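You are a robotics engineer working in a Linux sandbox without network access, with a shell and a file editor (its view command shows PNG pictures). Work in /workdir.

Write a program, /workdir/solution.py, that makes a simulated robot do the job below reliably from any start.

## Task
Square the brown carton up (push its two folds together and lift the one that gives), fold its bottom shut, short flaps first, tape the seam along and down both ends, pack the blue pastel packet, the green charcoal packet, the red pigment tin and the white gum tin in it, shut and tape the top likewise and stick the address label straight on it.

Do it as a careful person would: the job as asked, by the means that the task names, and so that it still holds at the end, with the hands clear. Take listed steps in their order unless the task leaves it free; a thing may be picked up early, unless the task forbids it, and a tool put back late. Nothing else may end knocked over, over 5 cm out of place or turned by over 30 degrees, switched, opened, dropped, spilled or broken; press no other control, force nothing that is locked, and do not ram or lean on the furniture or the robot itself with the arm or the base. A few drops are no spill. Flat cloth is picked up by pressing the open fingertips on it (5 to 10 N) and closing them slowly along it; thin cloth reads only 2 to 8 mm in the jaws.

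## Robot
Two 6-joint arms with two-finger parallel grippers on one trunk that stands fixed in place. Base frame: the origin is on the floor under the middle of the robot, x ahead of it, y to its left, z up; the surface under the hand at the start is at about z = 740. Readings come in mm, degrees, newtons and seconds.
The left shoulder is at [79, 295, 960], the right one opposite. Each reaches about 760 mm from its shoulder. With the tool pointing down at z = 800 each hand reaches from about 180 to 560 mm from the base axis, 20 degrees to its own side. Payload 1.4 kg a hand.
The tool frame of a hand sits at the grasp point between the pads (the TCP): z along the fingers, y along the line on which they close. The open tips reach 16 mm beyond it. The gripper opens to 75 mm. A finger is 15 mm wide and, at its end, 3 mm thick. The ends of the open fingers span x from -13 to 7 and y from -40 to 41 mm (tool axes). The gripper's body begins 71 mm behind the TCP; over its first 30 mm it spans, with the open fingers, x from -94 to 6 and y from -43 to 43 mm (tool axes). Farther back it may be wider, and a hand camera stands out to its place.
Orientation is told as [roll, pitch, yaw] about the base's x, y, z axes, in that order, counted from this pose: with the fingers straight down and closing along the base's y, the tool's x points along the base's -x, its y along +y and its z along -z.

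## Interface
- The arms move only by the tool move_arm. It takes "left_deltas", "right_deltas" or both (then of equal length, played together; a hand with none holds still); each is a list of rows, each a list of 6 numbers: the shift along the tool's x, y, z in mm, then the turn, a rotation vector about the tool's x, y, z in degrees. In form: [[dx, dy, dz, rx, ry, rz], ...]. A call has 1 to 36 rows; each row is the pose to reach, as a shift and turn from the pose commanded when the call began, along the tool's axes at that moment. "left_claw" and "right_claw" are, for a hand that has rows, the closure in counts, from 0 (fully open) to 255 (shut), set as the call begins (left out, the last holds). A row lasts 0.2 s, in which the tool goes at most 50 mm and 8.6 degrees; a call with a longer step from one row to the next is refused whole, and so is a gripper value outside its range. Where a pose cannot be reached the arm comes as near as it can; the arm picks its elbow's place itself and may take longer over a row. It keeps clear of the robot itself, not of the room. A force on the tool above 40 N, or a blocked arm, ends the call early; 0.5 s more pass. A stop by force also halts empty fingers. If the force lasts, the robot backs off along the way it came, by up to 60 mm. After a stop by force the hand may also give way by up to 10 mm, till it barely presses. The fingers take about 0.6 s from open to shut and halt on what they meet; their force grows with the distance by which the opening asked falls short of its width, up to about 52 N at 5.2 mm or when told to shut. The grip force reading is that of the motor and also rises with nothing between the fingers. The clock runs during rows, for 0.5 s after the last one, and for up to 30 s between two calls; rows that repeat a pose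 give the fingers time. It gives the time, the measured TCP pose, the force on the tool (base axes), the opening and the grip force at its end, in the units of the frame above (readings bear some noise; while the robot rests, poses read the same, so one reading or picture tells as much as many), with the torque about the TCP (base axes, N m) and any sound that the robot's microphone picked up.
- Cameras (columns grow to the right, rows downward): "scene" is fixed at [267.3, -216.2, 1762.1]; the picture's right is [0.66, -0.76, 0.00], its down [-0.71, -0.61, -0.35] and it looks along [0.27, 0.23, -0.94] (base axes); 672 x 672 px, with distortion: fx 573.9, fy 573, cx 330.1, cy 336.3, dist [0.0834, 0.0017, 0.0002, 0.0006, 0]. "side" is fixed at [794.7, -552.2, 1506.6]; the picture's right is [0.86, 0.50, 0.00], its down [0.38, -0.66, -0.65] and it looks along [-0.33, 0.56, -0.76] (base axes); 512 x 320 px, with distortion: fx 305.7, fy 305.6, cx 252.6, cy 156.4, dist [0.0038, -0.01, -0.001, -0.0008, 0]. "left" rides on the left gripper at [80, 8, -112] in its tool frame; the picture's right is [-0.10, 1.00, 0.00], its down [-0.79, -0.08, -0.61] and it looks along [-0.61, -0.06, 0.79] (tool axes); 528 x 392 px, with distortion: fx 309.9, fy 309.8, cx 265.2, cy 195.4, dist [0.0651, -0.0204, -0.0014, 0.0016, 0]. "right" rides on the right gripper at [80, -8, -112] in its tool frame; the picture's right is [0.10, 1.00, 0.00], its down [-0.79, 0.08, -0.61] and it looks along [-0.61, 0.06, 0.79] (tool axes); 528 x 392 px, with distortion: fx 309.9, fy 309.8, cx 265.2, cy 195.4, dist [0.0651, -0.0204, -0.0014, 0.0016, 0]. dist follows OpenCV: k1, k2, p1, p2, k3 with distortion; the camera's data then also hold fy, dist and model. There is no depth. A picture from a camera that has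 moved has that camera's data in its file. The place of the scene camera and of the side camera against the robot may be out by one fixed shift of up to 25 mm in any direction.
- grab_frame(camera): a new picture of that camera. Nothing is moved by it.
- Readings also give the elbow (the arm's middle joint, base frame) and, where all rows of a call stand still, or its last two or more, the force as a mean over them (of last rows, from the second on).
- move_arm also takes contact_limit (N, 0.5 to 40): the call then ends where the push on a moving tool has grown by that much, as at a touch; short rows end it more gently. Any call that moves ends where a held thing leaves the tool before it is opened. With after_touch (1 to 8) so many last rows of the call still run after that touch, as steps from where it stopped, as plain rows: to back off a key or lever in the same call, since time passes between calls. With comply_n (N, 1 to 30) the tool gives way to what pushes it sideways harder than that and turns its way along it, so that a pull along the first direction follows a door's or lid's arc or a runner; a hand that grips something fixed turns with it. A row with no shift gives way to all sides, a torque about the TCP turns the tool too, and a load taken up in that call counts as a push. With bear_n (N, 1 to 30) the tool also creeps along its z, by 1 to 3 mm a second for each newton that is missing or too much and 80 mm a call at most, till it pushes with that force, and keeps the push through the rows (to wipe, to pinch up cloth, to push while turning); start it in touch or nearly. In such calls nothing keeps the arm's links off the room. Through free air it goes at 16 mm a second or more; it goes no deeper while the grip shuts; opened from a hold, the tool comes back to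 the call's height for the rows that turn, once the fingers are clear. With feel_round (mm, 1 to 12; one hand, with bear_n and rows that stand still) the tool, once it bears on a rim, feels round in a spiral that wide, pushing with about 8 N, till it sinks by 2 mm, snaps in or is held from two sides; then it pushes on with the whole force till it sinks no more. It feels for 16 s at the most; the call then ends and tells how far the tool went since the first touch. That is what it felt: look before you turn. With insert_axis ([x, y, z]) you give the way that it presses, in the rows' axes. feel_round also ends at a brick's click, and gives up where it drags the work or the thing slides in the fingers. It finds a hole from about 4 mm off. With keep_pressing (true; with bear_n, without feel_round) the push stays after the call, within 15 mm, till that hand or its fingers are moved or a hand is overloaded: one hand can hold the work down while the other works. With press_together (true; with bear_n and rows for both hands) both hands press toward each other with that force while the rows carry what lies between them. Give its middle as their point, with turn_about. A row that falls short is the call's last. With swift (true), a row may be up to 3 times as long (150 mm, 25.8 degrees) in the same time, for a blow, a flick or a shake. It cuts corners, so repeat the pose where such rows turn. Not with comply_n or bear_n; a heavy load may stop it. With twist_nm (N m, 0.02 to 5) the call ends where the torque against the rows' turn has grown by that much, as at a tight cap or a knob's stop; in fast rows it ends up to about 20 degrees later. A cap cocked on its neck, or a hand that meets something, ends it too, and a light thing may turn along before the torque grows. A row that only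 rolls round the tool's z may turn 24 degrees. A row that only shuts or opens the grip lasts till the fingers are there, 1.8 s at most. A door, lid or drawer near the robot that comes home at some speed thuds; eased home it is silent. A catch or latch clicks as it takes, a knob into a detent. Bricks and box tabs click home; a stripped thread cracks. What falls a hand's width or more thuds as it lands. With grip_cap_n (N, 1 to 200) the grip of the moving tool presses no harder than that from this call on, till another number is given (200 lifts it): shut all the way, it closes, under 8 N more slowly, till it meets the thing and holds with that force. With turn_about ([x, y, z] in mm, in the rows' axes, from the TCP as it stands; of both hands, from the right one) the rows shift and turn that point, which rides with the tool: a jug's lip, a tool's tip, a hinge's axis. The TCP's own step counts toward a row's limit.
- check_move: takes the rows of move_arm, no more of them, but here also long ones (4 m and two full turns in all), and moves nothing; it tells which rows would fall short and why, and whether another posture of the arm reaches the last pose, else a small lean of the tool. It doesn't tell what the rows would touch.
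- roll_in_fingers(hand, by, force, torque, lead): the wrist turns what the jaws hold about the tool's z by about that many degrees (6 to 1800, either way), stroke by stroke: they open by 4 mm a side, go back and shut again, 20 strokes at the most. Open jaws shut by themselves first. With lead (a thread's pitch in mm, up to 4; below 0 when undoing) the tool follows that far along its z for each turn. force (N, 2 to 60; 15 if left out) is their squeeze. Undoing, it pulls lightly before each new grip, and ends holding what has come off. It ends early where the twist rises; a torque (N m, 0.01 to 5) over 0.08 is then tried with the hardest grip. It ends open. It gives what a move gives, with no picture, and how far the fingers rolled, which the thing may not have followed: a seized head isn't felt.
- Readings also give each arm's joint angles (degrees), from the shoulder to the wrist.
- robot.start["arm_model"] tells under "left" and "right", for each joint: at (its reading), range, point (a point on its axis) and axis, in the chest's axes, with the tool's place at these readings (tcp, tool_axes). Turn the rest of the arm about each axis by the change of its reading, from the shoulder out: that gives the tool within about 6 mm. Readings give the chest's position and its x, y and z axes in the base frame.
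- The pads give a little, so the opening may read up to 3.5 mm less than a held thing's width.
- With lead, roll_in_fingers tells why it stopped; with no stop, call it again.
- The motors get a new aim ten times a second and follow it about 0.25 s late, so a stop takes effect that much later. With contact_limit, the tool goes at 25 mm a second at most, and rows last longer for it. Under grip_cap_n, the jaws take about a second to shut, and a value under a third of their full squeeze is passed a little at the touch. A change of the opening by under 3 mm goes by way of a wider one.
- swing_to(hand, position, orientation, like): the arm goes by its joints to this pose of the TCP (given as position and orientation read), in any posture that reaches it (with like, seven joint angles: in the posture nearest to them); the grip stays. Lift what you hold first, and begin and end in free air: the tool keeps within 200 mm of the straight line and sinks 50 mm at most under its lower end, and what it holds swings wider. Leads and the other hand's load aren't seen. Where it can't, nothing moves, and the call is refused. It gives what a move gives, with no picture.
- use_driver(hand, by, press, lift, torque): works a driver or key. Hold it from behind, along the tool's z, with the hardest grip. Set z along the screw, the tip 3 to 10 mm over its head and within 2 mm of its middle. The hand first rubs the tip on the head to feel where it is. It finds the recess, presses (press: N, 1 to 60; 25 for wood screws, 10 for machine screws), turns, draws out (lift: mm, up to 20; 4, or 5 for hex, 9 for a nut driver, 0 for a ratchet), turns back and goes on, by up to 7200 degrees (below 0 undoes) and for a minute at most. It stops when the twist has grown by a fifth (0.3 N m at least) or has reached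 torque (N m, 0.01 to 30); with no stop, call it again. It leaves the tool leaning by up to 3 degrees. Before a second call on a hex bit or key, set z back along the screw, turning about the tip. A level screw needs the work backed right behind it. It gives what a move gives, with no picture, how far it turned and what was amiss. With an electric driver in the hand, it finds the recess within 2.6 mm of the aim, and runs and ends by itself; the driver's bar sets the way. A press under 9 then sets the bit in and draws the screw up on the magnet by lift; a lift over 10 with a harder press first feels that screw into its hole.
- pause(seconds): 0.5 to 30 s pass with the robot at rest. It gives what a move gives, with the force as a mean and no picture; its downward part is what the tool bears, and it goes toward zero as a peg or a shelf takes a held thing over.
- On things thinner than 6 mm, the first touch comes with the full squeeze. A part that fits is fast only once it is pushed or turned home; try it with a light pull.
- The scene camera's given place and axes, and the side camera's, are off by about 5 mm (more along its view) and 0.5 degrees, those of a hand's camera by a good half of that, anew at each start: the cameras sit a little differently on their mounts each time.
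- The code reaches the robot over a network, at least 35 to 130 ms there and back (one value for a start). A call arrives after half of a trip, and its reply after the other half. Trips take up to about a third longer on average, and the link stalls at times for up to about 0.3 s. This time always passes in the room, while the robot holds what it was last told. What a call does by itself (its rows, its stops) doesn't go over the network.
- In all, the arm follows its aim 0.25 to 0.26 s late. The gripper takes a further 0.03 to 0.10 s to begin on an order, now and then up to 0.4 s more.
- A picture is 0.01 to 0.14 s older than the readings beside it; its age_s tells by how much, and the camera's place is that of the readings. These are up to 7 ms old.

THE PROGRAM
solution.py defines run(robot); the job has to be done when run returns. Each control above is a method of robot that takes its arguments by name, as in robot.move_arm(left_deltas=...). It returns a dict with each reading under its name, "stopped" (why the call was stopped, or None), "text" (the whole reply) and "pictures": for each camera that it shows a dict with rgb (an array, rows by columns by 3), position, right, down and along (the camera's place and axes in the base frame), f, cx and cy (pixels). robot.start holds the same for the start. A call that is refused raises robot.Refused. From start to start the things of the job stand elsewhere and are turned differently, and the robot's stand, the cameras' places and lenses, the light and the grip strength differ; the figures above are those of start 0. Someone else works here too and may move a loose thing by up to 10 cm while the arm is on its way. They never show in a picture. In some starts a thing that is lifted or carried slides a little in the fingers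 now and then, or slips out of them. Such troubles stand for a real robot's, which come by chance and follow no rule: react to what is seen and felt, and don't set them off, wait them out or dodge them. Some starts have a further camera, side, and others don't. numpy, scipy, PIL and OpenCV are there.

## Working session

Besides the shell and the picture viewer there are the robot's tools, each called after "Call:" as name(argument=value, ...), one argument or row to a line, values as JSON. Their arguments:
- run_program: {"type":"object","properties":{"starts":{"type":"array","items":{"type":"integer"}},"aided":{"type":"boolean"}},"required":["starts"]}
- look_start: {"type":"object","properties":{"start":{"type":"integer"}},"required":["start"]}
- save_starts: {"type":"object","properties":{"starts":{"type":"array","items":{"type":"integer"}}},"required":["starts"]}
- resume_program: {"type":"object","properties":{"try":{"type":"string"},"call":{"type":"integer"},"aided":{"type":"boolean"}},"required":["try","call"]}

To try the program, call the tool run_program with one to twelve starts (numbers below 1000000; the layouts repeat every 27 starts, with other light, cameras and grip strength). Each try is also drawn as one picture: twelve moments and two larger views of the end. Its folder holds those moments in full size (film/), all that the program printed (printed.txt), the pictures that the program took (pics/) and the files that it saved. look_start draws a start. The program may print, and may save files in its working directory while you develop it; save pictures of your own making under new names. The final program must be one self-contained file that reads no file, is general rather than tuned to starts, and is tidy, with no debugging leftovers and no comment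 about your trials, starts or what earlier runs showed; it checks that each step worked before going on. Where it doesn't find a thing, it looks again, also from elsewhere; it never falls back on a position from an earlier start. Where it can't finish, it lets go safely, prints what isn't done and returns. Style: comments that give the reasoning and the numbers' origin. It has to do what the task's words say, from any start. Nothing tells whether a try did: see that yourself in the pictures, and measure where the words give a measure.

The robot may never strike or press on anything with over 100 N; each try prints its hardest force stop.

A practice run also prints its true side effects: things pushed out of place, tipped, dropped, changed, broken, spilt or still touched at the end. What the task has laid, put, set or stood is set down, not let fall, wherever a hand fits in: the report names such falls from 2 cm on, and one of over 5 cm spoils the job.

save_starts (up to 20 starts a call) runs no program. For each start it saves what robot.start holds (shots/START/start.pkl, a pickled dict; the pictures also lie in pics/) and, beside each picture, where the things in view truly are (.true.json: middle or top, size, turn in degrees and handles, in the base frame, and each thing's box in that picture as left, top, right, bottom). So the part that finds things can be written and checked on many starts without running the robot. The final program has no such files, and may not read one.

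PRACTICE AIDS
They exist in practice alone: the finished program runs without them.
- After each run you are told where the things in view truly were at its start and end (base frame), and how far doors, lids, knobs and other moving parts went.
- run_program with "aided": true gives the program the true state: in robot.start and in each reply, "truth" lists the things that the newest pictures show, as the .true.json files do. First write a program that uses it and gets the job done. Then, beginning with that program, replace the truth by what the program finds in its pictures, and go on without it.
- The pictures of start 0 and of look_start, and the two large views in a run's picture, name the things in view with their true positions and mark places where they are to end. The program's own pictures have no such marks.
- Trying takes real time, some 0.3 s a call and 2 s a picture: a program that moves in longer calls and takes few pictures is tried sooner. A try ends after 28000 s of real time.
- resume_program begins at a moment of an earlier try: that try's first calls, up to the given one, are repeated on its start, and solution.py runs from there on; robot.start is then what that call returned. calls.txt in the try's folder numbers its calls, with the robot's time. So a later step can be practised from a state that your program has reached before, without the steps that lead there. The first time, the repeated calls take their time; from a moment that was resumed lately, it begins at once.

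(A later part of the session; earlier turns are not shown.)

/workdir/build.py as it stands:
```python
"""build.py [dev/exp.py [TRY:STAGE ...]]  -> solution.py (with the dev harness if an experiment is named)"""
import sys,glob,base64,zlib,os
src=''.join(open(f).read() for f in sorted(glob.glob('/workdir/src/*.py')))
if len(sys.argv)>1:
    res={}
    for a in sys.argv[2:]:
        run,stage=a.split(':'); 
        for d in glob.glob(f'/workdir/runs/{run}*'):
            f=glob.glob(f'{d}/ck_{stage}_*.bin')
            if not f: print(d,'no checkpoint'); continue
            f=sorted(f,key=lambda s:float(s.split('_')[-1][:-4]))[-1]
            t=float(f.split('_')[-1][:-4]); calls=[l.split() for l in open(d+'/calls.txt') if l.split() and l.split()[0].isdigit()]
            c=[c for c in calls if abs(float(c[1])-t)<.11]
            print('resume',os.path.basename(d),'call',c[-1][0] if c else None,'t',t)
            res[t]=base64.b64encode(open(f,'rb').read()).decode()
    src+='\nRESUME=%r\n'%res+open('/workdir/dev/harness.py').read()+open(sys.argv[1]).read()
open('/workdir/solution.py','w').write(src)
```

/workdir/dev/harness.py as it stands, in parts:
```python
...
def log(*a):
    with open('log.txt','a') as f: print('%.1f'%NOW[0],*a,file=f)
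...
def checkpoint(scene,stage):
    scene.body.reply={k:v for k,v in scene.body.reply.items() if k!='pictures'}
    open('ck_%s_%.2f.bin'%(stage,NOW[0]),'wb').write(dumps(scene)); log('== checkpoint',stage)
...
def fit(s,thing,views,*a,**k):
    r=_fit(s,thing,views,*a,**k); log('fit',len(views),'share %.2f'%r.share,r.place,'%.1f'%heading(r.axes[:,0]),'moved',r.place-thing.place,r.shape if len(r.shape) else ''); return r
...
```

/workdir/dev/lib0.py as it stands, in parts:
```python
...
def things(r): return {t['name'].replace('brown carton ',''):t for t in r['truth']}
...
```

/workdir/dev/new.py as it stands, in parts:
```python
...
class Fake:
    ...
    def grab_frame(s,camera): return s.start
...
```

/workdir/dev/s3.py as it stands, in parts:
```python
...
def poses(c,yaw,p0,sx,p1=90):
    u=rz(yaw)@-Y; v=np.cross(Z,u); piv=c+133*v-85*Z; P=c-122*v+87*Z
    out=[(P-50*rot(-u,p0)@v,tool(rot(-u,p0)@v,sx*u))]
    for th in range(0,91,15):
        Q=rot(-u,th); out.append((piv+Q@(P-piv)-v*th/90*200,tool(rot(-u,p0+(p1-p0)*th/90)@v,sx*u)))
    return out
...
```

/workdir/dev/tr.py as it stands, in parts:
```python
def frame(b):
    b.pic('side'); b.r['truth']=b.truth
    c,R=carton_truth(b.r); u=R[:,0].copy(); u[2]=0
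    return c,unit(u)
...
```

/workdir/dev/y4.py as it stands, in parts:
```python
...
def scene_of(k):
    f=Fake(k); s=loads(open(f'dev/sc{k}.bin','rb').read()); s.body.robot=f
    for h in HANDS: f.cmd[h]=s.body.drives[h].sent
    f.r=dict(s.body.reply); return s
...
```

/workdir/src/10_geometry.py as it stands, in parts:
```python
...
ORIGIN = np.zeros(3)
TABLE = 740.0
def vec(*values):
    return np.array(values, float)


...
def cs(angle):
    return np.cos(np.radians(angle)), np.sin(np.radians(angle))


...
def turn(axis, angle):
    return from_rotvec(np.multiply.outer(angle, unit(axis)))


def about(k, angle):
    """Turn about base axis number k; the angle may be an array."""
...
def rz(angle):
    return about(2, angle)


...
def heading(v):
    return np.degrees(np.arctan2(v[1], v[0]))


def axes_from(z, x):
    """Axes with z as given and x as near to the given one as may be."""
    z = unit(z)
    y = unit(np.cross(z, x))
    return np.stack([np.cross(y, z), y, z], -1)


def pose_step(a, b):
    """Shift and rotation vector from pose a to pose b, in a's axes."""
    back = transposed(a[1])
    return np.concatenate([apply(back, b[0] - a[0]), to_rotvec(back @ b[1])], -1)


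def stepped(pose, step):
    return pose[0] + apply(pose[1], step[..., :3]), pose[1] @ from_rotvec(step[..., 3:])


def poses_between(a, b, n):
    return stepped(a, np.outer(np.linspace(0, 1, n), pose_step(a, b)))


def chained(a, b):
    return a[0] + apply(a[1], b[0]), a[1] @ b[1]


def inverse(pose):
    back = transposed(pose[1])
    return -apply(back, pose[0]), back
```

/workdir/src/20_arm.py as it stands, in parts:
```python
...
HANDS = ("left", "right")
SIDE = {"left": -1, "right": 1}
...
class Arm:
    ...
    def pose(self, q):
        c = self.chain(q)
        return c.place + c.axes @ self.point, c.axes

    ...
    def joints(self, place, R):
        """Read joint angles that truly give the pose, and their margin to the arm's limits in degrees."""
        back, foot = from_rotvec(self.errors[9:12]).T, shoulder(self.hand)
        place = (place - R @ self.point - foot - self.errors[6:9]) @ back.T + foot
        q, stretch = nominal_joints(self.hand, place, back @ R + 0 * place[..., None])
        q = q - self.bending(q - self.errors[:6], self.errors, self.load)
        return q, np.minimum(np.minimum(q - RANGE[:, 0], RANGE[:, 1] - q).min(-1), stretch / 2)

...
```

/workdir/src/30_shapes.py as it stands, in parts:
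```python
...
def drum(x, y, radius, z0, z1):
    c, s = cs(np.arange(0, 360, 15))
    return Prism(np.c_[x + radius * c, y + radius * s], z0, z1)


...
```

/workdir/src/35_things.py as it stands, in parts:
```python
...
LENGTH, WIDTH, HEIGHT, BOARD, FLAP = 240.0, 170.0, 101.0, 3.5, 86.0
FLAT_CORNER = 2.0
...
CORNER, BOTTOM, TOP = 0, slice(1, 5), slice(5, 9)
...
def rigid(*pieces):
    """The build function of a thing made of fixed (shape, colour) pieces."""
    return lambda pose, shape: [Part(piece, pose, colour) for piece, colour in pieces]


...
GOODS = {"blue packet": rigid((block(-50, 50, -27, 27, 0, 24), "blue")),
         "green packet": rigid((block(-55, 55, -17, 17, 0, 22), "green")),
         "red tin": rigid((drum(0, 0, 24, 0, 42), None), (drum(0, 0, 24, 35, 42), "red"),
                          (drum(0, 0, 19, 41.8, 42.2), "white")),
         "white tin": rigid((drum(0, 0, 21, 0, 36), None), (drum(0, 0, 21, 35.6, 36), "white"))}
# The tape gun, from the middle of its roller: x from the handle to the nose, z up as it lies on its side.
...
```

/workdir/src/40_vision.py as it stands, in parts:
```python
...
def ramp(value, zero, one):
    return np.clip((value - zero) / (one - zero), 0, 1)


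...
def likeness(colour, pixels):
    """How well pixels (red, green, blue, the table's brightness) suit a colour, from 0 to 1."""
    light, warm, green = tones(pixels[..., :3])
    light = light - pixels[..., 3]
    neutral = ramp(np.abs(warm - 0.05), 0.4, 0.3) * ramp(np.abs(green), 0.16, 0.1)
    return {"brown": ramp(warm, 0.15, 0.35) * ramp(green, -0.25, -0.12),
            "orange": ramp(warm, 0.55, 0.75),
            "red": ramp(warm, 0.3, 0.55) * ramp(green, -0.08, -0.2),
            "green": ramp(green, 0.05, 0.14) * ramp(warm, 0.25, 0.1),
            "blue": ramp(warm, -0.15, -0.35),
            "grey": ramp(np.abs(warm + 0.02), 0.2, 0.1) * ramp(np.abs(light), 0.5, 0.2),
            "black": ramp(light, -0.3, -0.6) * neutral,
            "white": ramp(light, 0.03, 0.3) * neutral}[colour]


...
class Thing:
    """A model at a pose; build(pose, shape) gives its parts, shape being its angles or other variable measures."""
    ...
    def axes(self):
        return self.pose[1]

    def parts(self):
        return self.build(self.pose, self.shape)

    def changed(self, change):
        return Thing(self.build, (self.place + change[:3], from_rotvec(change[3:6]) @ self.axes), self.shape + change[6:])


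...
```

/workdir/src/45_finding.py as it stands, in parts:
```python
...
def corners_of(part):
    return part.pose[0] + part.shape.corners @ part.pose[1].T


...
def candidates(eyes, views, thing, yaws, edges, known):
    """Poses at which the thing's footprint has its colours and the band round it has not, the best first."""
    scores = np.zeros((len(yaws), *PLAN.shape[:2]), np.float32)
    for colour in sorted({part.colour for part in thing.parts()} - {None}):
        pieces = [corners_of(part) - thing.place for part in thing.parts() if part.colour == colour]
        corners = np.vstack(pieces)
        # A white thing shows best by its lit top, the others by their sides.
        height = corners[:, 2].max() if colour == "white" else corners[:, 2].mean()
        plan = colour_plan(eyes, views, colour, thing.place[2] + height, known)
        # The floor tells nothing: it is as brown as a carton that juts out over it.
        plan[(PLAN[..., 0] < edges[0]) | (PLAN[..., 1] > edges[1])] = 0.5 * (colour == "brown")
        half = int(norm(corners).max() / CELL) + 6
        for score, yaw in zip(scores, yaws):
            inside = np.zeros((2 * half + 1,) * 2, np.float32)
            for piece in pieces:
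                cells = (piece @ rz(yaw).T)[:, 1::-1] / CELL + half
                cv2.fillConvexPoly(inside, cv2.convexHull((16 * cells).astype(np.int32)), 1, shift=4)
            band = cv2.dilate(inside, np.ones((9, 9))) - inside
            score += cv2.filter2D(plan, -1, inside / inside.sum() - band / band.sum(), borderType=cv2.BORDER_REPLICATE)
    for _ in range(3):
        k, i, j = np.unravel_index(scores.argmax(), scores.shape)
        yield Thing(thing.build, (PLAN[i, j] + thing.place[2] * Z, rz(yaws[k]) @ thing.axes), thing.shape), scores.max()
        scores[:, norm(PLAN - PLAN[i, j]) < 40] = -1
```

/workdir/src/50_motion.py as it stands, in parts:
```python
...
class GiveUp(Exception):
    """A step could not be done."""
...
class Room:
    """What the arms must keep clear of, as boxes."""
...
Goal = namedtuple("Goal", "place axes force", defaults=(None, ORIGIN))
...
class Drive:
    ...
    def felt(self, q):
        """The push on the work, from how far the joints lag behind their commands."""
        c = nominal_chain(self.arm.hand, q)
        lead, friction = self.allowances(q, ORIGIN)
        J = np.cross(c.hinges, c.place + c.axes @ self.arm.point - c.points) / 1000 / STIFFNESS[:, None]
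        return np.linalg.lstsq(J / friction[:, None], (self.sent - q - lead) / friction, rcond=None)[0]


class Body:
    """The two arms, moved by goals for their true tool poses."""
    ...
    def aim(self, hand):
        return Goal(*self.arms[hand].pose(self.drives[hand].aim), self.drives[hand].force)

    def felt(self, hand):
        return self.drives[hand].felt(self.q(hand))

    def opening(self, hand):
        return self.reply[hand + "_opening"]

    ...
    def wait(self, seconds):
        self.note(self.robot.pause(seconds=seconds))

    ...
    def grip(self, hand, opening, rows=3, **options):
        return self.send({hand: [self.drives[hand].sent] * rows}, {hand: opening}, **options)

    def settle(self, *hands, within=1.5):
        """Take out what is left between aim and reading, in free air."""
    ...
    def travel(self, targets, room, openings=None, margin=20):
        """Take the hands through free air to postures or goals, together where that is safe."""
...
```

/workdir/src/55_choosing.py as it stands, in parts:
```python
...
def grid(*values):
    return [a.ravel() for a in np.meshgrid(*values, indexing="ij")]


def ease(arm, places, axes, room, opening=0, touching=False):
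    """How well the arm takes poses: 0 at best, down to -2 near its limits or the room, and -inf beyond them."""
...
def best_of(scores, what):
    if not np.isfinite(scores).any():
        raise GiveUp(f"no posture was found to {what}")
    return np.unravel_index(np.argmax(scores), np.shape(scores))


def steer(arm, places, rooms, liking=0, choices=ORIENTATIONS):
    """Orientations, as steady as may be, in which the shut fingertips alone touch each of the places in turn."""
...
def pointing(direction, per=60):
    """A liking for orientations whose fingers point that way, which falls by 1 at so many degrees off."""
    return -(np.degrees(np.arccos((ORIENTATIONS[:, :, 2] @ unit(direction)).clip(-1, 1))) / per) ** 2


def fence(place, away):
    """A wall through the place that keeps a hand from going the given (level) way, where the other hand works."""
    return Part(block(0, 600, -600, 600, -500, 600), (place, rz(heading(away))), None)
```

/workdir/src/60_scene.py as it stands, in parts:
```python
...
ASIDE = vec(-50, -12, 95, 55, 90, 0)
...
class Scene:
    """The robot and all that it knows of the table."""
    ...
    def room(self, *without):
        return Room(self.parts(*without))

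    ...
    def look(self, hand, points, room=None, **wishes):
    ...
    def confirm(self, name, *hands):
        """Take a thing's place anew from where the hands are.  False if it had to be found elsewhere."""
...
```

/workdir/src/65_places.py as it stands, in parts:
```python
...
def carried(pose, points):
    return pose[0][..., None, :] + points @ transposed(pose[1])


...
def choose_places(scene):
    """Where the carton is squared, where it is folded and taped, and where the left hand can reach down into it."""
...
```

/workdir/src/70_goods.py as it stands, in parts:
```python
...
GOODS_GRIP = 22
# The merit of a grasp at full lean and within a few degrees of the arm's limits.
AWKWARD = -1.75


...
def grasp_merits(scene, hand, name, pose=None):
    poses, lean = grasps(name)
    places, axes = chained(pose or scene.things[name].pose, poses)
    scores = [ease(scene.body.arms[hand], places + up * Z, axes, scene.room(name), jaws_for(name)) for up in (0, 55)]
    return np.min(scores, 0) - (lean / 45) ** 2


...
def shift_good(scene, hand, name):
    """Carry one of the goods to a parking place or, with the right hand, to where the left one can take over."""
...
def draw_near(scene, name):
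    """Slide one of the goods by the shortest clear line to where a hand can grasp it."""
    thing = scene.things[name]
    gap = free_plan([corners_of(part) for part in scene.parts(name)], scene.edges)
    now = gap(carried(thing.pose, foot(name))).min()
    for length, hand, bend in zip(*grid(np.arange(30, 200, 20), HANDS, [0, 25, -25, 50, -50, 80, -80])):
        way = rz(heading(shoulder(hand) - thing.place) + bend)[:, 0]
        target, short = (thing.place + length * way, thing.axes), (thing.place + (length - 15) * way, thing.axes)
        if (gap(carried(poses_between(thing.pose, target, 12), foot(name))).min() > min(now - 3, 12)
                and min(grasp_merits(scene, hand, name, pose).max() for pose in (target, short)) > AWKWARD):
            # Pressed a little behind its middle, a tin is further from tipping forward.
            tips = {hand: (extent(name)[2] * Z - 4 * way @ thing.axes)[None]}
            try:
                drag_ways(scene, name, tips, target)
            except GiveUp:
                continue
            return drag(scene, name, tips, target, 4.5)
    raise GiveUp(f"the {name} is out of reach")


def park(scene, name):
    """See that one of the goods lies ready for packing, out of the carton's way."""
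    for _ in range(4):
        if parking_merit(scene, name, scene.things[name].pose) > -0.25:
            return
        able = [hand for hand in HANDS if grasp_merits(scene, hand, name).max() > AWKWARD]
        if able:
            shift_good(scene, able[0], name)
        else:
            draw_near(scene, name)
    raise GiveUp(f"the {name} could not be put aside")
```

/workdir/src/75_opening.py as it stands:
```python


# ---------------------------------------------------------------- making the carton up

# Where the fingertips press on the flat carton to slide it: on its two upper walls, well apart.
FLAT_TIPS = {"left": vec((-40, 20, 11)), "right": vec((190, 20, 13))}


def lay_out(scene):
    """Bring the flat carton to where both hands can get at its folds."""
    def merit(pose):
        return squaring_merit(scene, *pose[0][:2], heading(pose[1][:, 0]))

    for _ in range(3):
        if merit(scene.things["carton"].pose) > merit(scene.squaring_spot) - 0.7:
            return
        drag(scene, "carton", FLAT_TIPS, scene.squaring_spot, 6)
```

```bash
cd /workdir && python - <<'E'
s=open('/workdir/src/70_goods.py').read()
s=s.replace("""# The merit of a grasp at full lean and within a few degrees of the arm's limits.
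AWKWARD = -1.75
""","")
s=s.replace(".max() for pose in (target, short)) > AWKWARD)",".max() for pose in (target, short)) > -2.5)")
s=s.replace("Pressed a little behind its middle","Pressed well behind its middle").replace("- 4 * way @","- 10 * way @")
s=s.replace("""        able = [hand for hand in HANDS if grasp_merits(scene, hand, name).max() > AWKWARD]
        if able:
            shift_good(scene, able[0], name)
""","""        # What the right hand takes has to be picked up once more, so the left one may strain a little further.
        merits = [grasp_merits(scene, hand, name).max() - 1.0 * (hand == "right") for hand in HANDS]
        if np.isfinite(merits).any():
            shift_good(scene, HANDS[np.argmax(merits)], name)
""")
open('/workdir/src/70_goods.py','w').write(s)
s=open('/workdir/src/35_things.py').read()
s=s.replace('rigid((drum(0, 0, 21, 0, 36), None),','rigid((drum(0, 0, 21, 0, 36), "pale"),')
open('/workdir/src/35_things.py','w').write(s)
s=open('/workdir/src/40_vision.py').read()
s=s.replace('''            "black":''','''            "pale": ramp(light, -0.7, -0.35) * neutral,
            "black":''')
open('/workdir/src/40_vision.py','w').write(s)
s=open('/workdir/src/45_finding.py').read()
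s=s.replace("- {None}):",'- {None, "pale"}):')
open('/workdir/src/45_finding.py','w').write(s)
E
cat >> src/75_opening.py <<'E'


def carton_corners(thing):
    return np.vstack([corners_of(part) for part in thing.parts()])


def see_carton(scene, spread, hands=HANDS):
    """Fit the carton to a picture from each hand, and to further ones if those leave a doubt."""
    old, views = scene.things["carton"], []
    points = carton_corners(old)[::3]
    for count, hand in enumerate([*hands, *HANDS, *HANDS]):
        views.append(scene.look(hand, points, distances=(300, 480), unlike=views))
        if count + 1 >= len(hands):
            found = scene.eyes.fit(old, views, spread)
            if found.share > 0.55:
                scene.things["carton"] = found
                return found
    raise GiveUp("the carton was not seen as expected")


def press_open(scene, widest):
    """Push the two folds together and lead the right one, which gives, up and over to the widest angle."""
    body, thing = scene.body, scene.things["carton"]
    start = max(thing.shape[CORNER] - FLAT_CORNER, 0)

    def at(hand, angle, push=0, slide=0, up=0, out=0):
        """The goal for a hand at a corner angle, with the whole carton slid to the right."""
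        u, v, _ = scene.things["carton"].axes.T
        c, s = cs(angle)
        if hand == "left":
            # It holds the left fold back until the wall above it begins to lean over it.
            away = ramp(angle, 108, 120)
            place = -123 - 70 * away - 70 * ramp(angle, 120, 135), 3 + up + 60 * away + 70 * ramp(angle, 120, 135)
            lean, force = np.interp(angle, [85, 100], [35, 48]), (push * u - (up == 0) * np.interp(angle, [20, 35], [3, 1]) * Z) * (1 - away)
        else:
            # Leaning over the fold, the finger keeps it from riding up and off the tip.
            place = 115 + WIDTH * c, WIDTH * s + np.interp(angle, [0, 10, 95, 135], [3, -10, -8, -14]) + up
            lean, force = np.interp(angle, [20, 85, 110, 135], [25, 10, 30, 35]), -push * u - 2 * ramp(angle, 70, 100) * Z
        return Goal(scene.things["carton"].place + (place[0] + slide + SIDE[hand] * out) * u + place[1] * Z,
                    turn(v, -lean) @ axes_from(-Z, -v), force)

    def both(*stages, **options):
        body.move({hand: [at(hand, *stage) for stage in stages] for hand in HANDS}, **options)

    def beside(hand, up):
        return at(hand, start, up=up, out=12 + 8 * (hand == "right"))._replace(force=ORIGIN)

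    body.travel({hand: beside(hand, 70) for hand in HANDS}, scene.room(), dict.fromkeys(HANDS, 75))
    if start < 3 and not scene.confirm("carton", *HANDS):
        raise GiveUp("the carton was no longer in its place")
    body.move({hand: beside(hand, 20) for hand in HANDS}, dict.fromkeys(HANDS, 0), step=12)
    body.settle(*HANDS)
    body.move({hand: beside(hand, 0)._replace(force=-2 * Z * (hand == "left" or start < 3)) for hand in HANDS}, rows=6)
    # The push that starts the walls turning is great while they lie flat, and falls as they rise.
    pushes = ((0, 25), (10, 22), (20, 15), (30, 8), (45, 4), (60, 2), (75, 1), (85, 1))
    both((start, min(5, np.interp(start, *zip(*pushes)))), (start, np.interp(start, *zip(*pushes))), rows=4)
    for stages in (pushes[1:4], pushes[4:]):
        if stages[-1][0] > start:
            both(*[stage for stage in stages if stage[0] > start], rows=3)
            gap = np.subtract(*[body.pose(hand)[0] - body.aim(hand).place for hand in HANDS]) @ thing.axes[:, 0]
            if gap > 45:
                break
    else:
        # Slid to the right, the carton stays within the right hand's reach as it leans over.
        both((85, 1, 0, 12), (85, 1, 55, 12), (85, 1, SLIDE, 12), rows=3)
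        both(*[(angle, 1 * (angle < 110), SLIDE, 12 * 1) for angle in (95, 108, 114, 120, (120 + widest) / 2, widest)], rows=3)
        body.wait(4)
        body.move({"right": [at("right", angle, 0, SLIDE, out / 2, out)._replace(force=ORIGIN)
                             for angle, out in ((120, 0), (105, 5), (90, 15), (80, 50))]})
        scene.things["carton"] = thing.changed(np.r_[SLIDE * scene.things["carton"].axes[:, 0], 0, 0, 0, 88 - thing.shape[CORNER], np.zeros(8)])
        return
    body.move({hand: Goal(body.pose(hand)[0] + 50 * Z + SIDE[hand] * 15 * thing.axes[:, 0]) for hand in HANDS}, rows=5)
    raise GiveUp("a fold slipped off the fingertips")


SLIDE = 110
E
cat >> dev/harness.py <<'E'
def ctruth():
    A=[];B=[];DA=[];DB=[]; T={k[13:]:v for k,v in TRUTH.items() if k.startswith('brown carton ') and v['t']>=NOW[0]-.5}
    for s_,(a,w,h,ax) in dict(front=(0,-86.75,50.5,[1,0,0]),back=(0,86.75,50.5,[-1,0,0]),left=(-121.75,0,47,[0,0,-1]),right=(121.75,0,47,[0,0,1])).items():
        for e,sg in(('bottom',-1),('top',1)):
            t=T.get('%s %s flap'%(s_,e))
            if t:
                A.append([a,sg*h,w]);B.append(t['pivot'])
                if w: DA.append(np.array(ax)*sg*100); DB.append(np.array(t['axis'])*100)
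    ang={''.join(w[0] for w in k.split()):round(t['now']) for k,t in sorted(T.items()) if 'now' in t and k!='back wall' and abs(t['now'])>1.5}
    if len(A)<3: return None,None,ang
    A=np.array(A,float);B=np.array(B,float); R=Rotation.align_vectors(np.vstack([B-B.mean(0)]+DB),np.vstack([A-A.mean(0)]+DA))[0].as_matrix()
    return B.mean(0)-R@A.mean(0),R,ang
def I(a): return ','.join(str(int(round(x))) for x in a)
def pr(body,tag='',hands=HANDS,cam='scene'):
    body.robot.grab_frame(camera=cam); c,R,ang=ctruth(); s=tag
    for h in hands: p=body.pose(h)[0]; s+=' %s %s e %s F %s'%(h[0].upper(),I(p),I(p-body.aim(h).place),I(body.felt(h)))
    if c is not None: s+=' | c %s hd %.0f up %s'%(I(c),heading(R[:,0]),I(100*R[2]))
    log(s,' '.join('%s=%d'%x for x in ang.items()))
WATCH=[0]; _move=Body.move
def move(s,goals,*a,**k):
    _move(s,goals,*a,**k)
    if WATCH[0]: pr(s,'',list(goals))
Body.move=move
_picture=Scene.picture
def picture(s,hand):
    v=_picture(s,hand)
    if 'NOLOG' not in _G and WATCH[0]: VIEWS.append((v,ctruth(),NOW[0]))
    return v
Scene.picture=picture
E
cat > dev/x3.py <<'E'
def main(scene):
    WATCH[0]=1
    press_open(scene,140); checkpoint(scene,'pressed')
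    t=see_carton(scene,np.r_[15,15,0,0,0,5,8,np.zeros(8)]); pr(scene.body); checkpoint(scene,'square')
E
python build.py dev/x3.py 038:laid
```

```text
resume 038_start13 call 81 t 154.6
resume 038_start8 call 125 t 220.1
resume 038_start18 call 128 t 224.2
resume 038_start24 call 121 t 235.1
```

Call:
resume_program(
  try="038_start8",
  call=125,
  aided=true,
)

```text
start 8: the program ran to its end; ended at 264 s after 28 calls; force stops 0; side effects: none; picture: runs/039_start8/film.png
truly, at the start (base frame, mm): brown carton middle [446.0, -180.0, 742.0], turned -78.0 degrees; blue pastel packet middle [469.0, 41.0, 752.0], turned -90.0 degrees; brown carton inside top [403.0, -189.0, 828.0], turned -78.0 degrees; green charcoal packet middle [380.0, 20.0, 751.0], turned 56.0 degrees; red pigment tin middle [734.0, -86.0, 761.0], turned -86.0 degrees; white gum tin middle [549.0, 23.0, 758.0], turned 138.0 degrees; address label middle [659.0, 73.0, 815.0], turned -120.0 degrees; brown carton left bottom flap middle [351.0, -165.0, 749.0], turned to 0.0 degrees (shut 90.0, open 0.0); brown carton front bottom flap middle [355.0, -200.0, 742.0], turned to 0.0 degrees (shut 90.0, open 0.0); brown carton left wall middle [439.0, -146.0, 749.0], turned to 2.0 degrees (shut 90.0, open 0.0); brown carton back bottom flap middle [391.0, -366.0, 752.0], turned to 0.0 degrees (shut 90.0, open 0.0); brown carton left top flap middle [527.0, -126.0, 749.0], turned to 0.0 degrees (shut 90.0, open 0.0); brown carton front top flap middle [538.0, -160.0, 742.0], turned to 0.0 degrees (shut 90.0, open 0.0); brown carton back wall middle [483.0, -346.0, 752.0], turned to 178.0 degrees (shut 90.0, open 0.0); brown carton right bottom flap middle [402.0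, -399.0, 745.0], turned to -0.0 degrees (shut 90.0, open 0.0); brown carton right wall middle [490.0, -380.0, 745.0], turned to 2.0 degrees (shut 90.0, open 0.0)
truly, at the end (base frame, mm): brown carton middle [453.0, -157.0, 742.0], turned -83.0 degrees; blue pastel packet middle [384.0, 377.0, 752.0], turned 0.0 degrees; brown carton inside top [408.0, -162.0, 828.0], turned -83.0 degrees; green charcoal packet middle [482.0, 356.0, 751.0], turned 91.0 degrees; red pigment tin middle [481.0, 140.0, 761.0], turned -27.0 degrees; white gum tin middle [486.0, 246.0, 758.0], turned -162.0 degrees; address label middle [659.0, 73.0, 815.0], turned -120.0 degrees; brown carton left top flap middle [527.0, -28.0, 829.0], turned to 1.0 degrees (shut 90.0, open 0.0); brown carton back bottom flap middle [360.0, -172.0, 915.0], turned to 0.0 degrees (shut 90.0, open 0.0); brown carton back top flap middle [546.0, -149.0, 915.0], turned to 0.0 degrees (shut 90.0, open 0.0); brown carton left wall middle [438.0, -38.0, 829.0], turned to 88.5 degrees (shut 90.0, open 0.0); brown carton back wall middle [453.0, -161.0, 915.0], turned to 91.5 degrees (shut 90.0, open 0.0); brown carton left bottom flap middle [349.0, -49.0, 829.0], turned to -0.0 degrees (shut 90.0, open 0.0); label feeder middle [681.0, 59.0, 777.0], turned -120.0 degrees; brown carton right bottom flap middle [379.0, -291.0, 828.0], turned to -0.0 degrees (shut 90.0, open 0.0); brown carton right wall middle [468.0, -280.0, 829.0], turned to 88.5 degrees (shut 90.0, open 0.0)
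truly, parts that move: brown carton left bottom flap turns from 90 (shut) to 0 (open) degrees: 0 at the start, 0 to 0 on the way, -0 at the end; brown carton front bottom flap turns from 90 (shut) to 0 (open) degrees: 0 at the start, 0 to 0 on the way, 0 at the end; brown carton left wall turns from 90 (shut) to 0 (open) degrees: 2 at the start, 2 to 135 on the way, 88.5 at the end; brown carton back bottom flap turns from 90 (shut) to 0 (open) degrees: 0 at the start, 0 to 0 on the way, 0 at the end; brown carton left top flap turns from 90 (shut) to 0 (open) degrees: 0 at the start, 0 to 1 on the way, 1 at the end; brown carton front top flap turns from 90 (shut) to 0 (open) degrees: 0 at the start, 0 to 0.1 on the way, 0.1 at the end; brown carton back wall turns from 90 (shut) to 0 (open) degrees: 178 at the start, 45 to 178 on the way, 91.5 at the end; brown carton right bottom flap turns from 90 (shut) to 0 (open) degrees: -0 at the start, -0 to -0 on the way, -0 at the end
```

```bash
cd /workdir && cut -c1-190 runs/039_start8/log.txt; head -3 runs/039_start8/calls.txt; tail -2 runs/039_start8/calls.txt
```

```text
225.3 fit 2 share 0.71 [436.4 -78.3 740. ] -87.3 moved [ 1.2 -1.7  0. ] [2. 0. 0. 0. 0. 0. 0. 0. 0.]
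227.4  L 427,54,766 e -3,-2,3 F 0,-1,-1 R 450,-387,762 e -1,-4,-1 F 0,-1,-2 | c 444,-185,720 hd -87 up -13,0,99 lw=2 rw=2
232.9  L 431,57,741 e 1,1,-2 F 0,0,-2 R 447,-384,739 e -3,-1,-4 F 0,0,-1 | c 444,-185,720 hd -87 up -13,0,99 lw=2 rw=2
235.2  L 433,41,743 e 3,-3,0 F 3,-30,-12 R 450,-356,741 e 0,7,-2 F -1,26,9 | c 443,-174,721 hd -86 up -13,0,99 lw=3 rw=3
237.7  L 432,47,741 e 2,2,-2 F 1,-11,-7 R 450,-337,822 e 1,3,6 F -1,11,3 | c 443,-158,775 hd -86 up -11,0,99 lw=31 rw=31
240.8  L 432,48,741 e 2,3,-2 F 1,-4,-4 R 445,-211,903 e 2,-3,2 F -1,3,-1 | c 440,-76,829 hd -85 up -2,0,100 lw=85 rw=85
243.3  L 434,-62,749 e -1,3,-6 F 0,-1,-1 R 448,-321,911 e 1,-3,-2 F 0,0,-1 | c 443,-186,836 hd -86 up -2,-2,100 lw=86 rw=86
247.7  L 430,77,881 e 1,2,-4 F -1,1,3 R 449,-177,851 e 8,-4,4 F -1,2,0 | c 446,-97,804 hd -83 up 12,0,99 lw=135 rw=135
255.3  R 454,-382,923 e 3,1,-1 F -1,0,-2 | c 453,-159,828 hd -83 up -1,0,100 lw=89 rw=89
255.3 == checkpoint pressed
263.4 fit 2 share 0.75 [ 451.  -161.2  740. ] -83.4 moved [10.6 25.3  0. ] [88.5  0.   0.   0.   0.   0.   0.   0.   0. ]
263.4  L 532,41,1021 e 0,0,-1 F 0,1,1 R 396,-209,1132 e 1,-1,1 F -1,1,3 | c 453,-159,828 hd -83 up -1,0,100 lw=88 rw=88
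263.4 == checkpoint square
1 2.6 s move_arm
2 7.5 s move_arm
3 7.5 s grab_frame
152 263.4 s grab_frame
153 263.7 s grab_frame
```

```bash
cd /workdir && python - <<'E'
s=open('/workdir/src/75_opening.py').read()
s=s[:s.index("def press_open")]+'''# The push that turns the walls is great while they lie flat and falls as they rise: corner angles and newtons.
OPENING_PUSH = np.array([(0, 25), (10, 22), (20, 15), (30, 8), (45, 4), (60, 2), (75, 1), (108, 1), (114, 0)])
# Slid so far to the right, the carton stays within the right hand's reach as it leans over.
SLIDE = 110


def fold_goal(thing, hand, angle, slide=0, up=0, out=0, share=1):
    """Where a hand works on its fold of the lying carton at a corner angle, and its push."""
    u, v, _ = thing.axes.T
    push = -SIDE[hand] * np.interp(angle, *OPENING_PUSH.T) * u
    if hand == "left":
        # It holds the left fold back till the wall above that begins to lean over it.
        along, height = np.interp(angle, [108, 120, 135], [-123, -193, -263]), np.interp(angle, [108, 120, 135], [3, 63, 133])
        lean, down = np.interp(angle, [85, 100], [35, 48]), np.interp(angle, [20, 35], [3, 1]) * (slide == 0)
        up += 12 * (slide > 0)
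    else:
        # Leaning over the fold, the finger keeps it from riding up and off the tip.
        along, height = WIDTH * vec(*cs(angle)) + (115, np.interp(angle, [0, 10, 95, 135], [3, -10, -8, -14]))
        lean, down = np.interp(angle, [20, 85, 110, 135], [25, 10, 30, 35]), 2 * ramp(angle, 70, 100)
    return Goal(thing.place + (along + slide + SIDE[hand] * out) * u + (height + up) * Z,
                turn(v, -lean) @ axes_from(-Z, -v), share * (push - down * Z))


def press_open(scene, widest):
    """Push the two folds together and lead the right one, which gives, up and over to the widest angle."""
    body, start = scene.body, scene.things["carton"].shape[CORNER] - FLAT_CORNER

    def goals(angle, **changes):
        return {hand: fold_goal(scene.things["carton"], hand, angle, **changes) for hand in HANDS}

    def follow(*stages):
        body.move({hand: [stage[hand] for stage in stages] for hand in HANDS}, rows=3)

    body.travel(goals(start, up=70, out=17), scene.room(), dict.fromkeys(HANDS, 75))
    if not scene.confirm("carton", *HANDS):
        raise GiveUp("the carton was no longer in its place")
    body.move(goals(start, up=20, out=17, share=0), dict.fromkeys(HANDS, 0), step=12)
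    body.settle(*HANDS)
    # The fingertips feel for the table, so as to catch folds that are only 7 mm thick.
    body.move({hand: goal._replace(force=-2 * Z) for hand, goal in goals(start, out=17).items()}, rows=6)
    follow(goals(start, share=0.2), goals(start, share=0.6), goals(start))
    for angles in ((10, 20, 30), (45, 60, 75, 85)):
        follow(*[goals(max(angle, start)) for angle in angles])
        u = scene.things["carton"].axes[:, 0]
        if sum(SIDE[hand] * (body.aim(hand).place - body.pose(hand)[0]) @ u for hand in HANDS) > 45:
            raise GiveUp("a fold slipped off the fingertips")
    follow(*[goals(85, slide=slide) for slide in (1, SLIDE / 2, SLIDE)])
    follow(*[goals(angle, slide=SLIDE) for angle in (95, 108, 114, 120, (120 + widest) / 2, widest)])
    body.wait(4)
    body.move({"right": [goals(angle, slide=SLIDE, up=out / 2, out=out, share=0)["right"]
                         for angle, out in ((120, 0), (105, 5), (90, 15), (80, 50))]})
    scene.things["carton"] = scene.things["carton"].changed(np.r_[0.85 * SLIDE * u, 0, 0, 0, 88 - start, np.zeros(8)])


def standing(pose, corner, lower, upper):
    """The carton with an open or shut end on a table pose; lower and upper are the folds of short and long flaps."""
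    foot = HEIGHT / 2 + (FLAP if lower[1] == 0 else BOARD)
    return Thing(carton_parts, (pose[0] + foot * Z, pose[1]), np.r_[corner, lower[::-1] * 2, upper[::-1] * 2])


def stand_up(scene):
    """Lift the squared carton by its upper near flap, so that it swings over and stands on its top flaps."""
    body, arm, thing = scene.body, scene.body.arms["right"], scene.things["carton"]
    corner, (u, v, _) = thing.shape[CORNER], thing.axes.T
    pivot, hinge = vec(0, HEIGHT / 2 + FLAP, 0), vec(WIDTH * cs(corner)[0], -HEIGHT / 2, WIDTH + 1.5 * BOARD)
    tilts = np.arange(0, 91, 10)

    def way(spot, side, last_pitch):
        """Poses of the fingertips, which hold the flap 30 mm from its edge and bend it a little toward the robot."""
        begin, end = chained(thing.pose, (pivot, np.eye(3))), chained(spot, (-(WIDTH / 2 + BOARD) * Y, np.eye(3)))
        shares = ramp(tilts, 10, 80)
        ground = stepped(begin, np.outer(shares, pose_step(begin, end)))
        axes = about(0, -np.minimum(tilts + 30 - 10 * shares, last_pitch)) @ axes_from(Y, side * X)
        return chained(ground, (about(0, -tilts) @ (hinge - pivot) - (FLAP - 30) * axes[:, :, 2], axes))

    def before(places, axes, back, up):
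        return Goal(places[0] - back * v + (up - 28) * Z, axes[0])

    choices, scores = [], []
    for back, right, side, last_pitch in zip(*grid([0, 20], np.arange(0, 151, 30), [1, -1], [78, 70])):
        spot = scene.work_spot[0] - vec(back, right, 0), scene.work_spot[1]
        choices.append((spot, *way(spot, side, last_pitch)))
        first = before(*choices[-1][1:], 60, 25)
        scores.append(min(ease(arm, *choices[-1][1:], scene.room("carton")).min(),
                          ease(arm, first.place[None], first.axes[None], scene.room(), 57)[0])
                      - np.hypot(2 * back, right) / 150 + last_pitch / 30)
    spot, places, axes = choices[best_of(scores, "lift the carton by its flap")[0]]
    body.travel({"left": ASIDE, "right": before(places, axes, 60, 25)}, scene.room(), {"right": 57})
    body.move({"right": before(places, axes, 45, 12)}, rows=2)
    body.settle("right")
    body.move({"right": before(places, axes, 6, 0)}, step=12)
    body.move({"right": Goal(places[0])}, {"right": 0}, rows=6, grip_cap_n=200)
    if not 0.5 < body.opening("right") < 7:
        raise GiveUp("the flap to lift the carton by was missed")
    body.move({"right": map(Goal, places[1:], axes[1:])}, step=15)
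    scene.things["carton"] = standing(spot, corner, (0, 0), (0, 0))
    body.grip("right", 45)
    body.move({"right": Goal(places[-1] - 50 * axes[-1][:, 2])}, step=15)
'''
open('/workdir/src/75_opening.py','w').write(s)
E
cat > src/80_folding.py <<'E'


# ---------------------------------------------------------------- moving and folding the standing carton

def carrying_ways(scene, poses):
    """How to take the carton through the poses between the hands, and how well that goes.

    The left hand's open fingertips turn with their end wall.  The right hand's shut ones only serve as a pivot.
    """
    thing, arms = scene.things["carton"], scene.body.arms
    rooms = [Room(scene.parts("carton") + thing.build(pose, thing.shape)) for pose in poses]
    places = {hand: [pose[0] + SIDE[hand] * (LENGTH / 2 + BOARD + 4) * pose[1][:, 0] for pose in poses] for hand in HANDS}
    roll, lean = grid(np.arange(0, 360, 7.5), np.arange(-60, 61, 5))
    own = about(0, roll) @ about(1, 90 + lean)
    scores = np.min([ease(arms["left"], place, pose[1] @ own, room, CARRYING_JAWS, touching=True)
                     for place, pose, room in zip(places["left"], poses, rooms)], 0) - (lean / 60) ** 2
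    k = best_of(scores, "hold the carton by its left end")
    axes = {"left": [pose[1] @ own[k] for pose in poses],
            "right": steer(arms["right"], places["right"], rooms, pointing(-poses[0][1][:, 0], 90))}
    return {hand: list(zip(places[hand], axes[hand])) for hand in HANDS}, scores[k]


CARRYING_JAWS = 60


def carry_carton(scene, poses, squeeze=6):
    """Take the carton through the poses, its end walls pressed between the hands."""
    body, thing = scene.body, scene.things["carton"]
    ways = carrying_ways(scene, poses)[0]

    def at(k, gap=0, push=0):
        inward = {hand: -SIDE[hand] * poses[k][1][:, 0] for hand in HANDS}
        return {hand: Goal(ways[hand][k][0] - gap * inward[hand], ways[hand][k][1], push * inward[hand]) for hand in HANDS}

    def follow(*stages, **options):
        body.move({hand: [stage[hand] for stage in stages] for hand in HANDS}, **options)

    body.travel(at(0, 25), scene.room(), {"left": CARRYING_JAWS, "right": 0})
    body.settle(*HANDS)
    follow(at(0, 6), at(0), at(0, 0, squeeze), rows=3)
    follow(*[at(k, 0, squeeze) for k in range(1, len(poses))], step=10, rows=3)
    scene.things["carton"] = Thing(thing.build, poses[-1], thing.shape)
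    follow(at(-1), at(-1, 8), at(-1, 25), rows=3)


def slide_to(scene, spot):
    thing = scene.things["carton"]
    target = spot[0] + (thing.place[2] - TABLE) * Z, spot[1]
    carry_carton(scene, list(zip(*poses_between(thing.pose, target, 3))))


def quarter_turn(thing, sense, place):
    """Poses in which the carton is lifted just clear of the table, rolled about its length, and set down at the place."""
    corners = carried(inverse(thing.pose), carton_corners(thing))
    rolls = np.r_[0, np.linspace(0, 90, 7), 90]
    axes = thing.axes @ about(0, sense * rolls)
    heights = TABLE - (axes @ corners.T)[:, 2].min(1) + np.r_[0, np.full(7, 15), 0]
    places = thing.place + np.outer(rolls / 90, place - thing.place)
    return list(zip(np.c_[places[:, :2], heights], axes))


# Which of the four flaps each hand folds, and how far from the hinge its fingertips press.
SHORT, LONG = {"left": 3, "right": 1}, {"left": 2, "right": 0}


def folded(thing, flaps, angle):
    shape = thing.shape.copy()
    shape[TOP][list(flaps.values())] = angle
    return Thing(thing.build, thing.pose, shape)


def folding_ways(scene, flaps, angles, radii):
    """For each hand the places, orientations and pushing directions of its fingertips on its flap at those angles."""
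    thing, ways = scene.things["carton"], {}
    stages = [folded(thing, flaps, angle).parts() for angle in angles]
    for hand, k in flaps.items():
        frames = [parts[3 * k + 2].pose for parts in stages]
        inward = thing.parts()[3 * k].pose[1][:, 1]
        places = [frame[0] + frame[1] @ vec(0, -7, radius) for frame, radius in zip(frames, radii)]
        rooms = [Room([*scene.parts("carton"), *parts, fence(thing.place, inward)]) for parts in stages]
        axes = steer(scene.body.arms[hand], places, rooms, pointing(inward - Z, 90))
        ways[hand] = list(zip(places, axes, [frame[1][:, 1] for frame in frames]))
    return ways


def crease(scene, flaps, angles, radii, pushes):
    """Bend two opposite flaps at once, so that the two pushes cancel, and hold them till the creases have set."""
    body, ways = scene.body, folding_ways(scene, flaps, angles, radii)

    def at(k, push=0, gap=0):
        return {hand: Goal(way[k][0] - gap * way[k][2], way[k][1], push * way[k][2]) for hand, way in ways.items()}

    def follow(*stages, **options):
        body.move({hand: [stage[hand] for stage in stages] for hand in HANDS}, **options)

    body.travel(at(0, gap=25), scene.room(), dict.fromkeys(HANDS, 0))
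    body.settle(*HANDS)
    follow(at(0, gap=5), rows=3)
    extra = 0
    for k in [*range(1, len(angles)), -1]:
        follow(at(k, pushes[k] + extra), rows=4)
        # The stiffness of the board is not known beforehand: what the hands lag behind is made up for.
        extra += np.clip(0.15 * np.mean([(way[k][0] - body.pose(hand)[0]) @ way[k][2] for hand, way in ways.items()]), -2, 2)
    body.wait(5)
    rest = 0.62 * angles[-1]
    back = [k for k in range(len(angles) - 1)[::-1] if angles[k] > rest - 25]
    follow(*[at(k, 0.4 * pushes[k] * (angles[k] > rest + 10), 4) for k in back], at(back[-1], gap=35), rows=3)
    scene.things["carton"] = folded(scene.things["carton"], flaps, rest)


SHORT_ANGLES = np.r_[0:151:25, 162]
SHORT_RADII = np.interp(SHORT_ANGLES, [60, 130], [64, 58])
LONG_ANGLES = np.r_[0:91:15]
LONG_RADII = np.full(7, 64)


def fold_short(scene):
    crease(scene, SHORT, SHORT_ANGLES, SHORT_RADII, np.interp(SHORT_ANGLES, [0, 160], [1.5, 5]))


def fold_long(scene):
    crease(scene, LONG, LONG_ANGLES, LONG_RADII, np.interp(LONG_ANGLES, [0, 90], [2, 9]))
E
cat > dev/y6.py <<'E'
__name__='x'
exec(open('/workdir/dev/y4.py').read())
def ws(hand,way,R0=np.eye(3)):
    a=s.body.arms[hand]; print('  ',hand,' '.join('(%s m%d)'%(I(100*R0.T@w[1][:,2]),a.joints(w[0],w[1])[1]) for w in way),'q6',I([a.joints(w[0],w[1])[0][5] for w in way]))
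for k in(23,5):
    s=scene_of(k); choose_places(s); print(k,s.work_spot[0],s.packing_spot[0])
    for n in GOODS: del s.things[n]
    R0=s.work_spot[1]
    def T(f,*a):
        try: return f(*a)
        except GiveUp as e: print('  !!',e)
    s.things['carton']=Thing(lying_carton_parts,(s.squaring_spot[0]+vec(10,-85,0),rz(-85)),[89]+[0]*8)
    for h in HANDS: s.body.drives[h].aim=s.body.drives[h].sent=s.body.robot.cmd[h]=ASIDE
    s.body.opening=lambda h:3
    T(stand_up,s); print(' stood at',s.things['carton'].place)
    for lower in((0,0),(90,90)):
        s.things['carton']=standing(s.work_spot,90,lower,(0,0)); print(' short',lower)
        for h,w in (T(folding_ways,s,SHORT,SHORT_ANGLES,SHORT_RADII) or {}).items(): ws(h,w,R0)
        s.things['carton']=standing(s.work_spot,90,lower,(100,0)); print(' long')
        for h,w in (T(folding_ways,s,LONG,LONG_ANGLES,LONG_RADII) or {}).items(): ws(h,w,R0)
    for sense in(1,-1):
        s.things['carton']=standing(s.work_spot,90,(0,0),(90,90))
        for tgt in(s.work_spot,s.packing_spot):
            P=quarter_turn(s.things['carton'],sense,tgt[0]); r=T(carrying_ways,s,P); print(' turn',sense,r and round(r[1],2))
            if r: [ws(h,w[::4],R0) for h,w in r[0].items()]
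            s.things['carton'].pose=P[-1]
E
time python dev/y6.py
```

```text
23 [400. -70. 740.] [346. -12. 740.]
  !! no posture was found to lift the carton by its flap
 stood at [ 450. -157.  740.]
 short (0, 0)
  !! no posture was found to bring the right fingertips to [ 501. -149.  988.]
 long
   left (34,-73,-59 m15) (34,-73,-59 m19) (34,-73,-59 m23) (34,-73,-59 m28) (34,-73,-59 m33) (34,-73,-59 m35) (34,-73,-59 m36) q6 -66,-63,-60,-57,-55,-53,-52
   right (-1,70,-71 m12) (-1,70,-71 m16) (-1,70,-71 m19) (-1,70,-71 m22) (-1,70,-71 m25) (-1,70,-71 m28) (-1,70,-71 m30) q6 -76,-75,-73,-72,-72,-71,-71
 short (90, 90)
  !! no posture was found to bring the right fingertips to [ 501. -149.  905.]
 long
   left (21,-74,-64 m11) (21,-74,-64 m15) (21,-74,-64 m19) (21,-74,-64 m23) (21,-74,-64 m27) (21,-74,-64 m30) (21,-74,-64 m33) q6 -67,-64,-61,-59,-56,-55,-54
   right (1,69,-72 m27) (1,69,-72 m30) (1,69,-72 m33) (1,69,-72 m37) (1,69,-72 m39) (1,69,-72 m39) (1,69,-72 m38) q6 37,40,42,43,44,45,45
  !! no posture was found to hold the carton by its left end
 turn 1 None
  !! no posture was found to hold the carton by its left end
 turn 1 None
  !! no posture was found to hold the carton by its left end
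 turn -1 None
  !! no posture was found to hold the carton by its left end
 turn -1 None
5 [488. -70. 740.] [450. 132. 740.]
  !! no posture was found to lift the carton by its flap
 stood at [ 456. -157.  740.]
 short (0, 0)
  !! no posture was found to bring the right fingertips to [ 589. -149.  988.]
 long
   left (63,-59,-50 m8) (63,-59,-50 m12) (61,-61,-51 m12) (61,-61,-51 m17) (55,-66,-51 m11) (55,-66,-51 m16) (55,-66,-51 m19) q6 8,11,9,11,8,10,10
   right (-1,70,-71 m31) (-1,70,-71 m34) (-1,70,-71 m35) (-1,70,-71 m37) (-1,70,-71 m37) (-1,70,-71 m38) (-1,70,-71 m38) q6 -85,-83,-82,-81,-80,-80,-79
 short (90, 90)
  !! no posture was found to bring the right fingertips to [ 589. -149.  905.]
 long
   left (56,-50,-65 m13) (56,-50,-65 m17) (51,-56,-65 m11) (51,-56,-65 m15) (46,-58,-67 m9) (46,-58,-67 m12) (46,-58,-67 m15) q6 43,45,40,41,38,39,40
   right (1,69,-72 m46) (1,69,-72 m48) (1,69,-72 m51) (1,69,-72 m54) (1,69,-72 m57) (1,69,-72 m60) (1,69,-72 m60) q6 32,34,36,37,38,39,39
 turn 1 -0.33
   left (87,-46,-19 m22) (87,-19,-46 m37) (87,19,-46 m34) q6 61,19,-11
   right (-52,77,-36 m11) (-52,77,-36 m9) (-52,77,-36 m11) q6 77,77,77
  !! no posture was found to hold the carton by its left end
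 turn 1 None
 turn -1 -0.21
   left (91,21,-37 m32) (91,-11,-41 m33) (91,-37,-21 m9) q6 -19,15,55
   right (-52,77,-36 m11) (-52,77,-36 m9) (-52,77,-36 m11) q6 77,77,77
 turn -1 -0.5
   left (91,11,-41 m29) (91,-21,-37 m15) (91,-41,-11 m7) q6 -7,18,35
   right (-53,79,-30 m7) (-56,73,-39 m15) (-53,71,-47 m18) q6 -49,-35,-13
real	0m17.400s
user	0m14.857s
sys	0m2.684s
```

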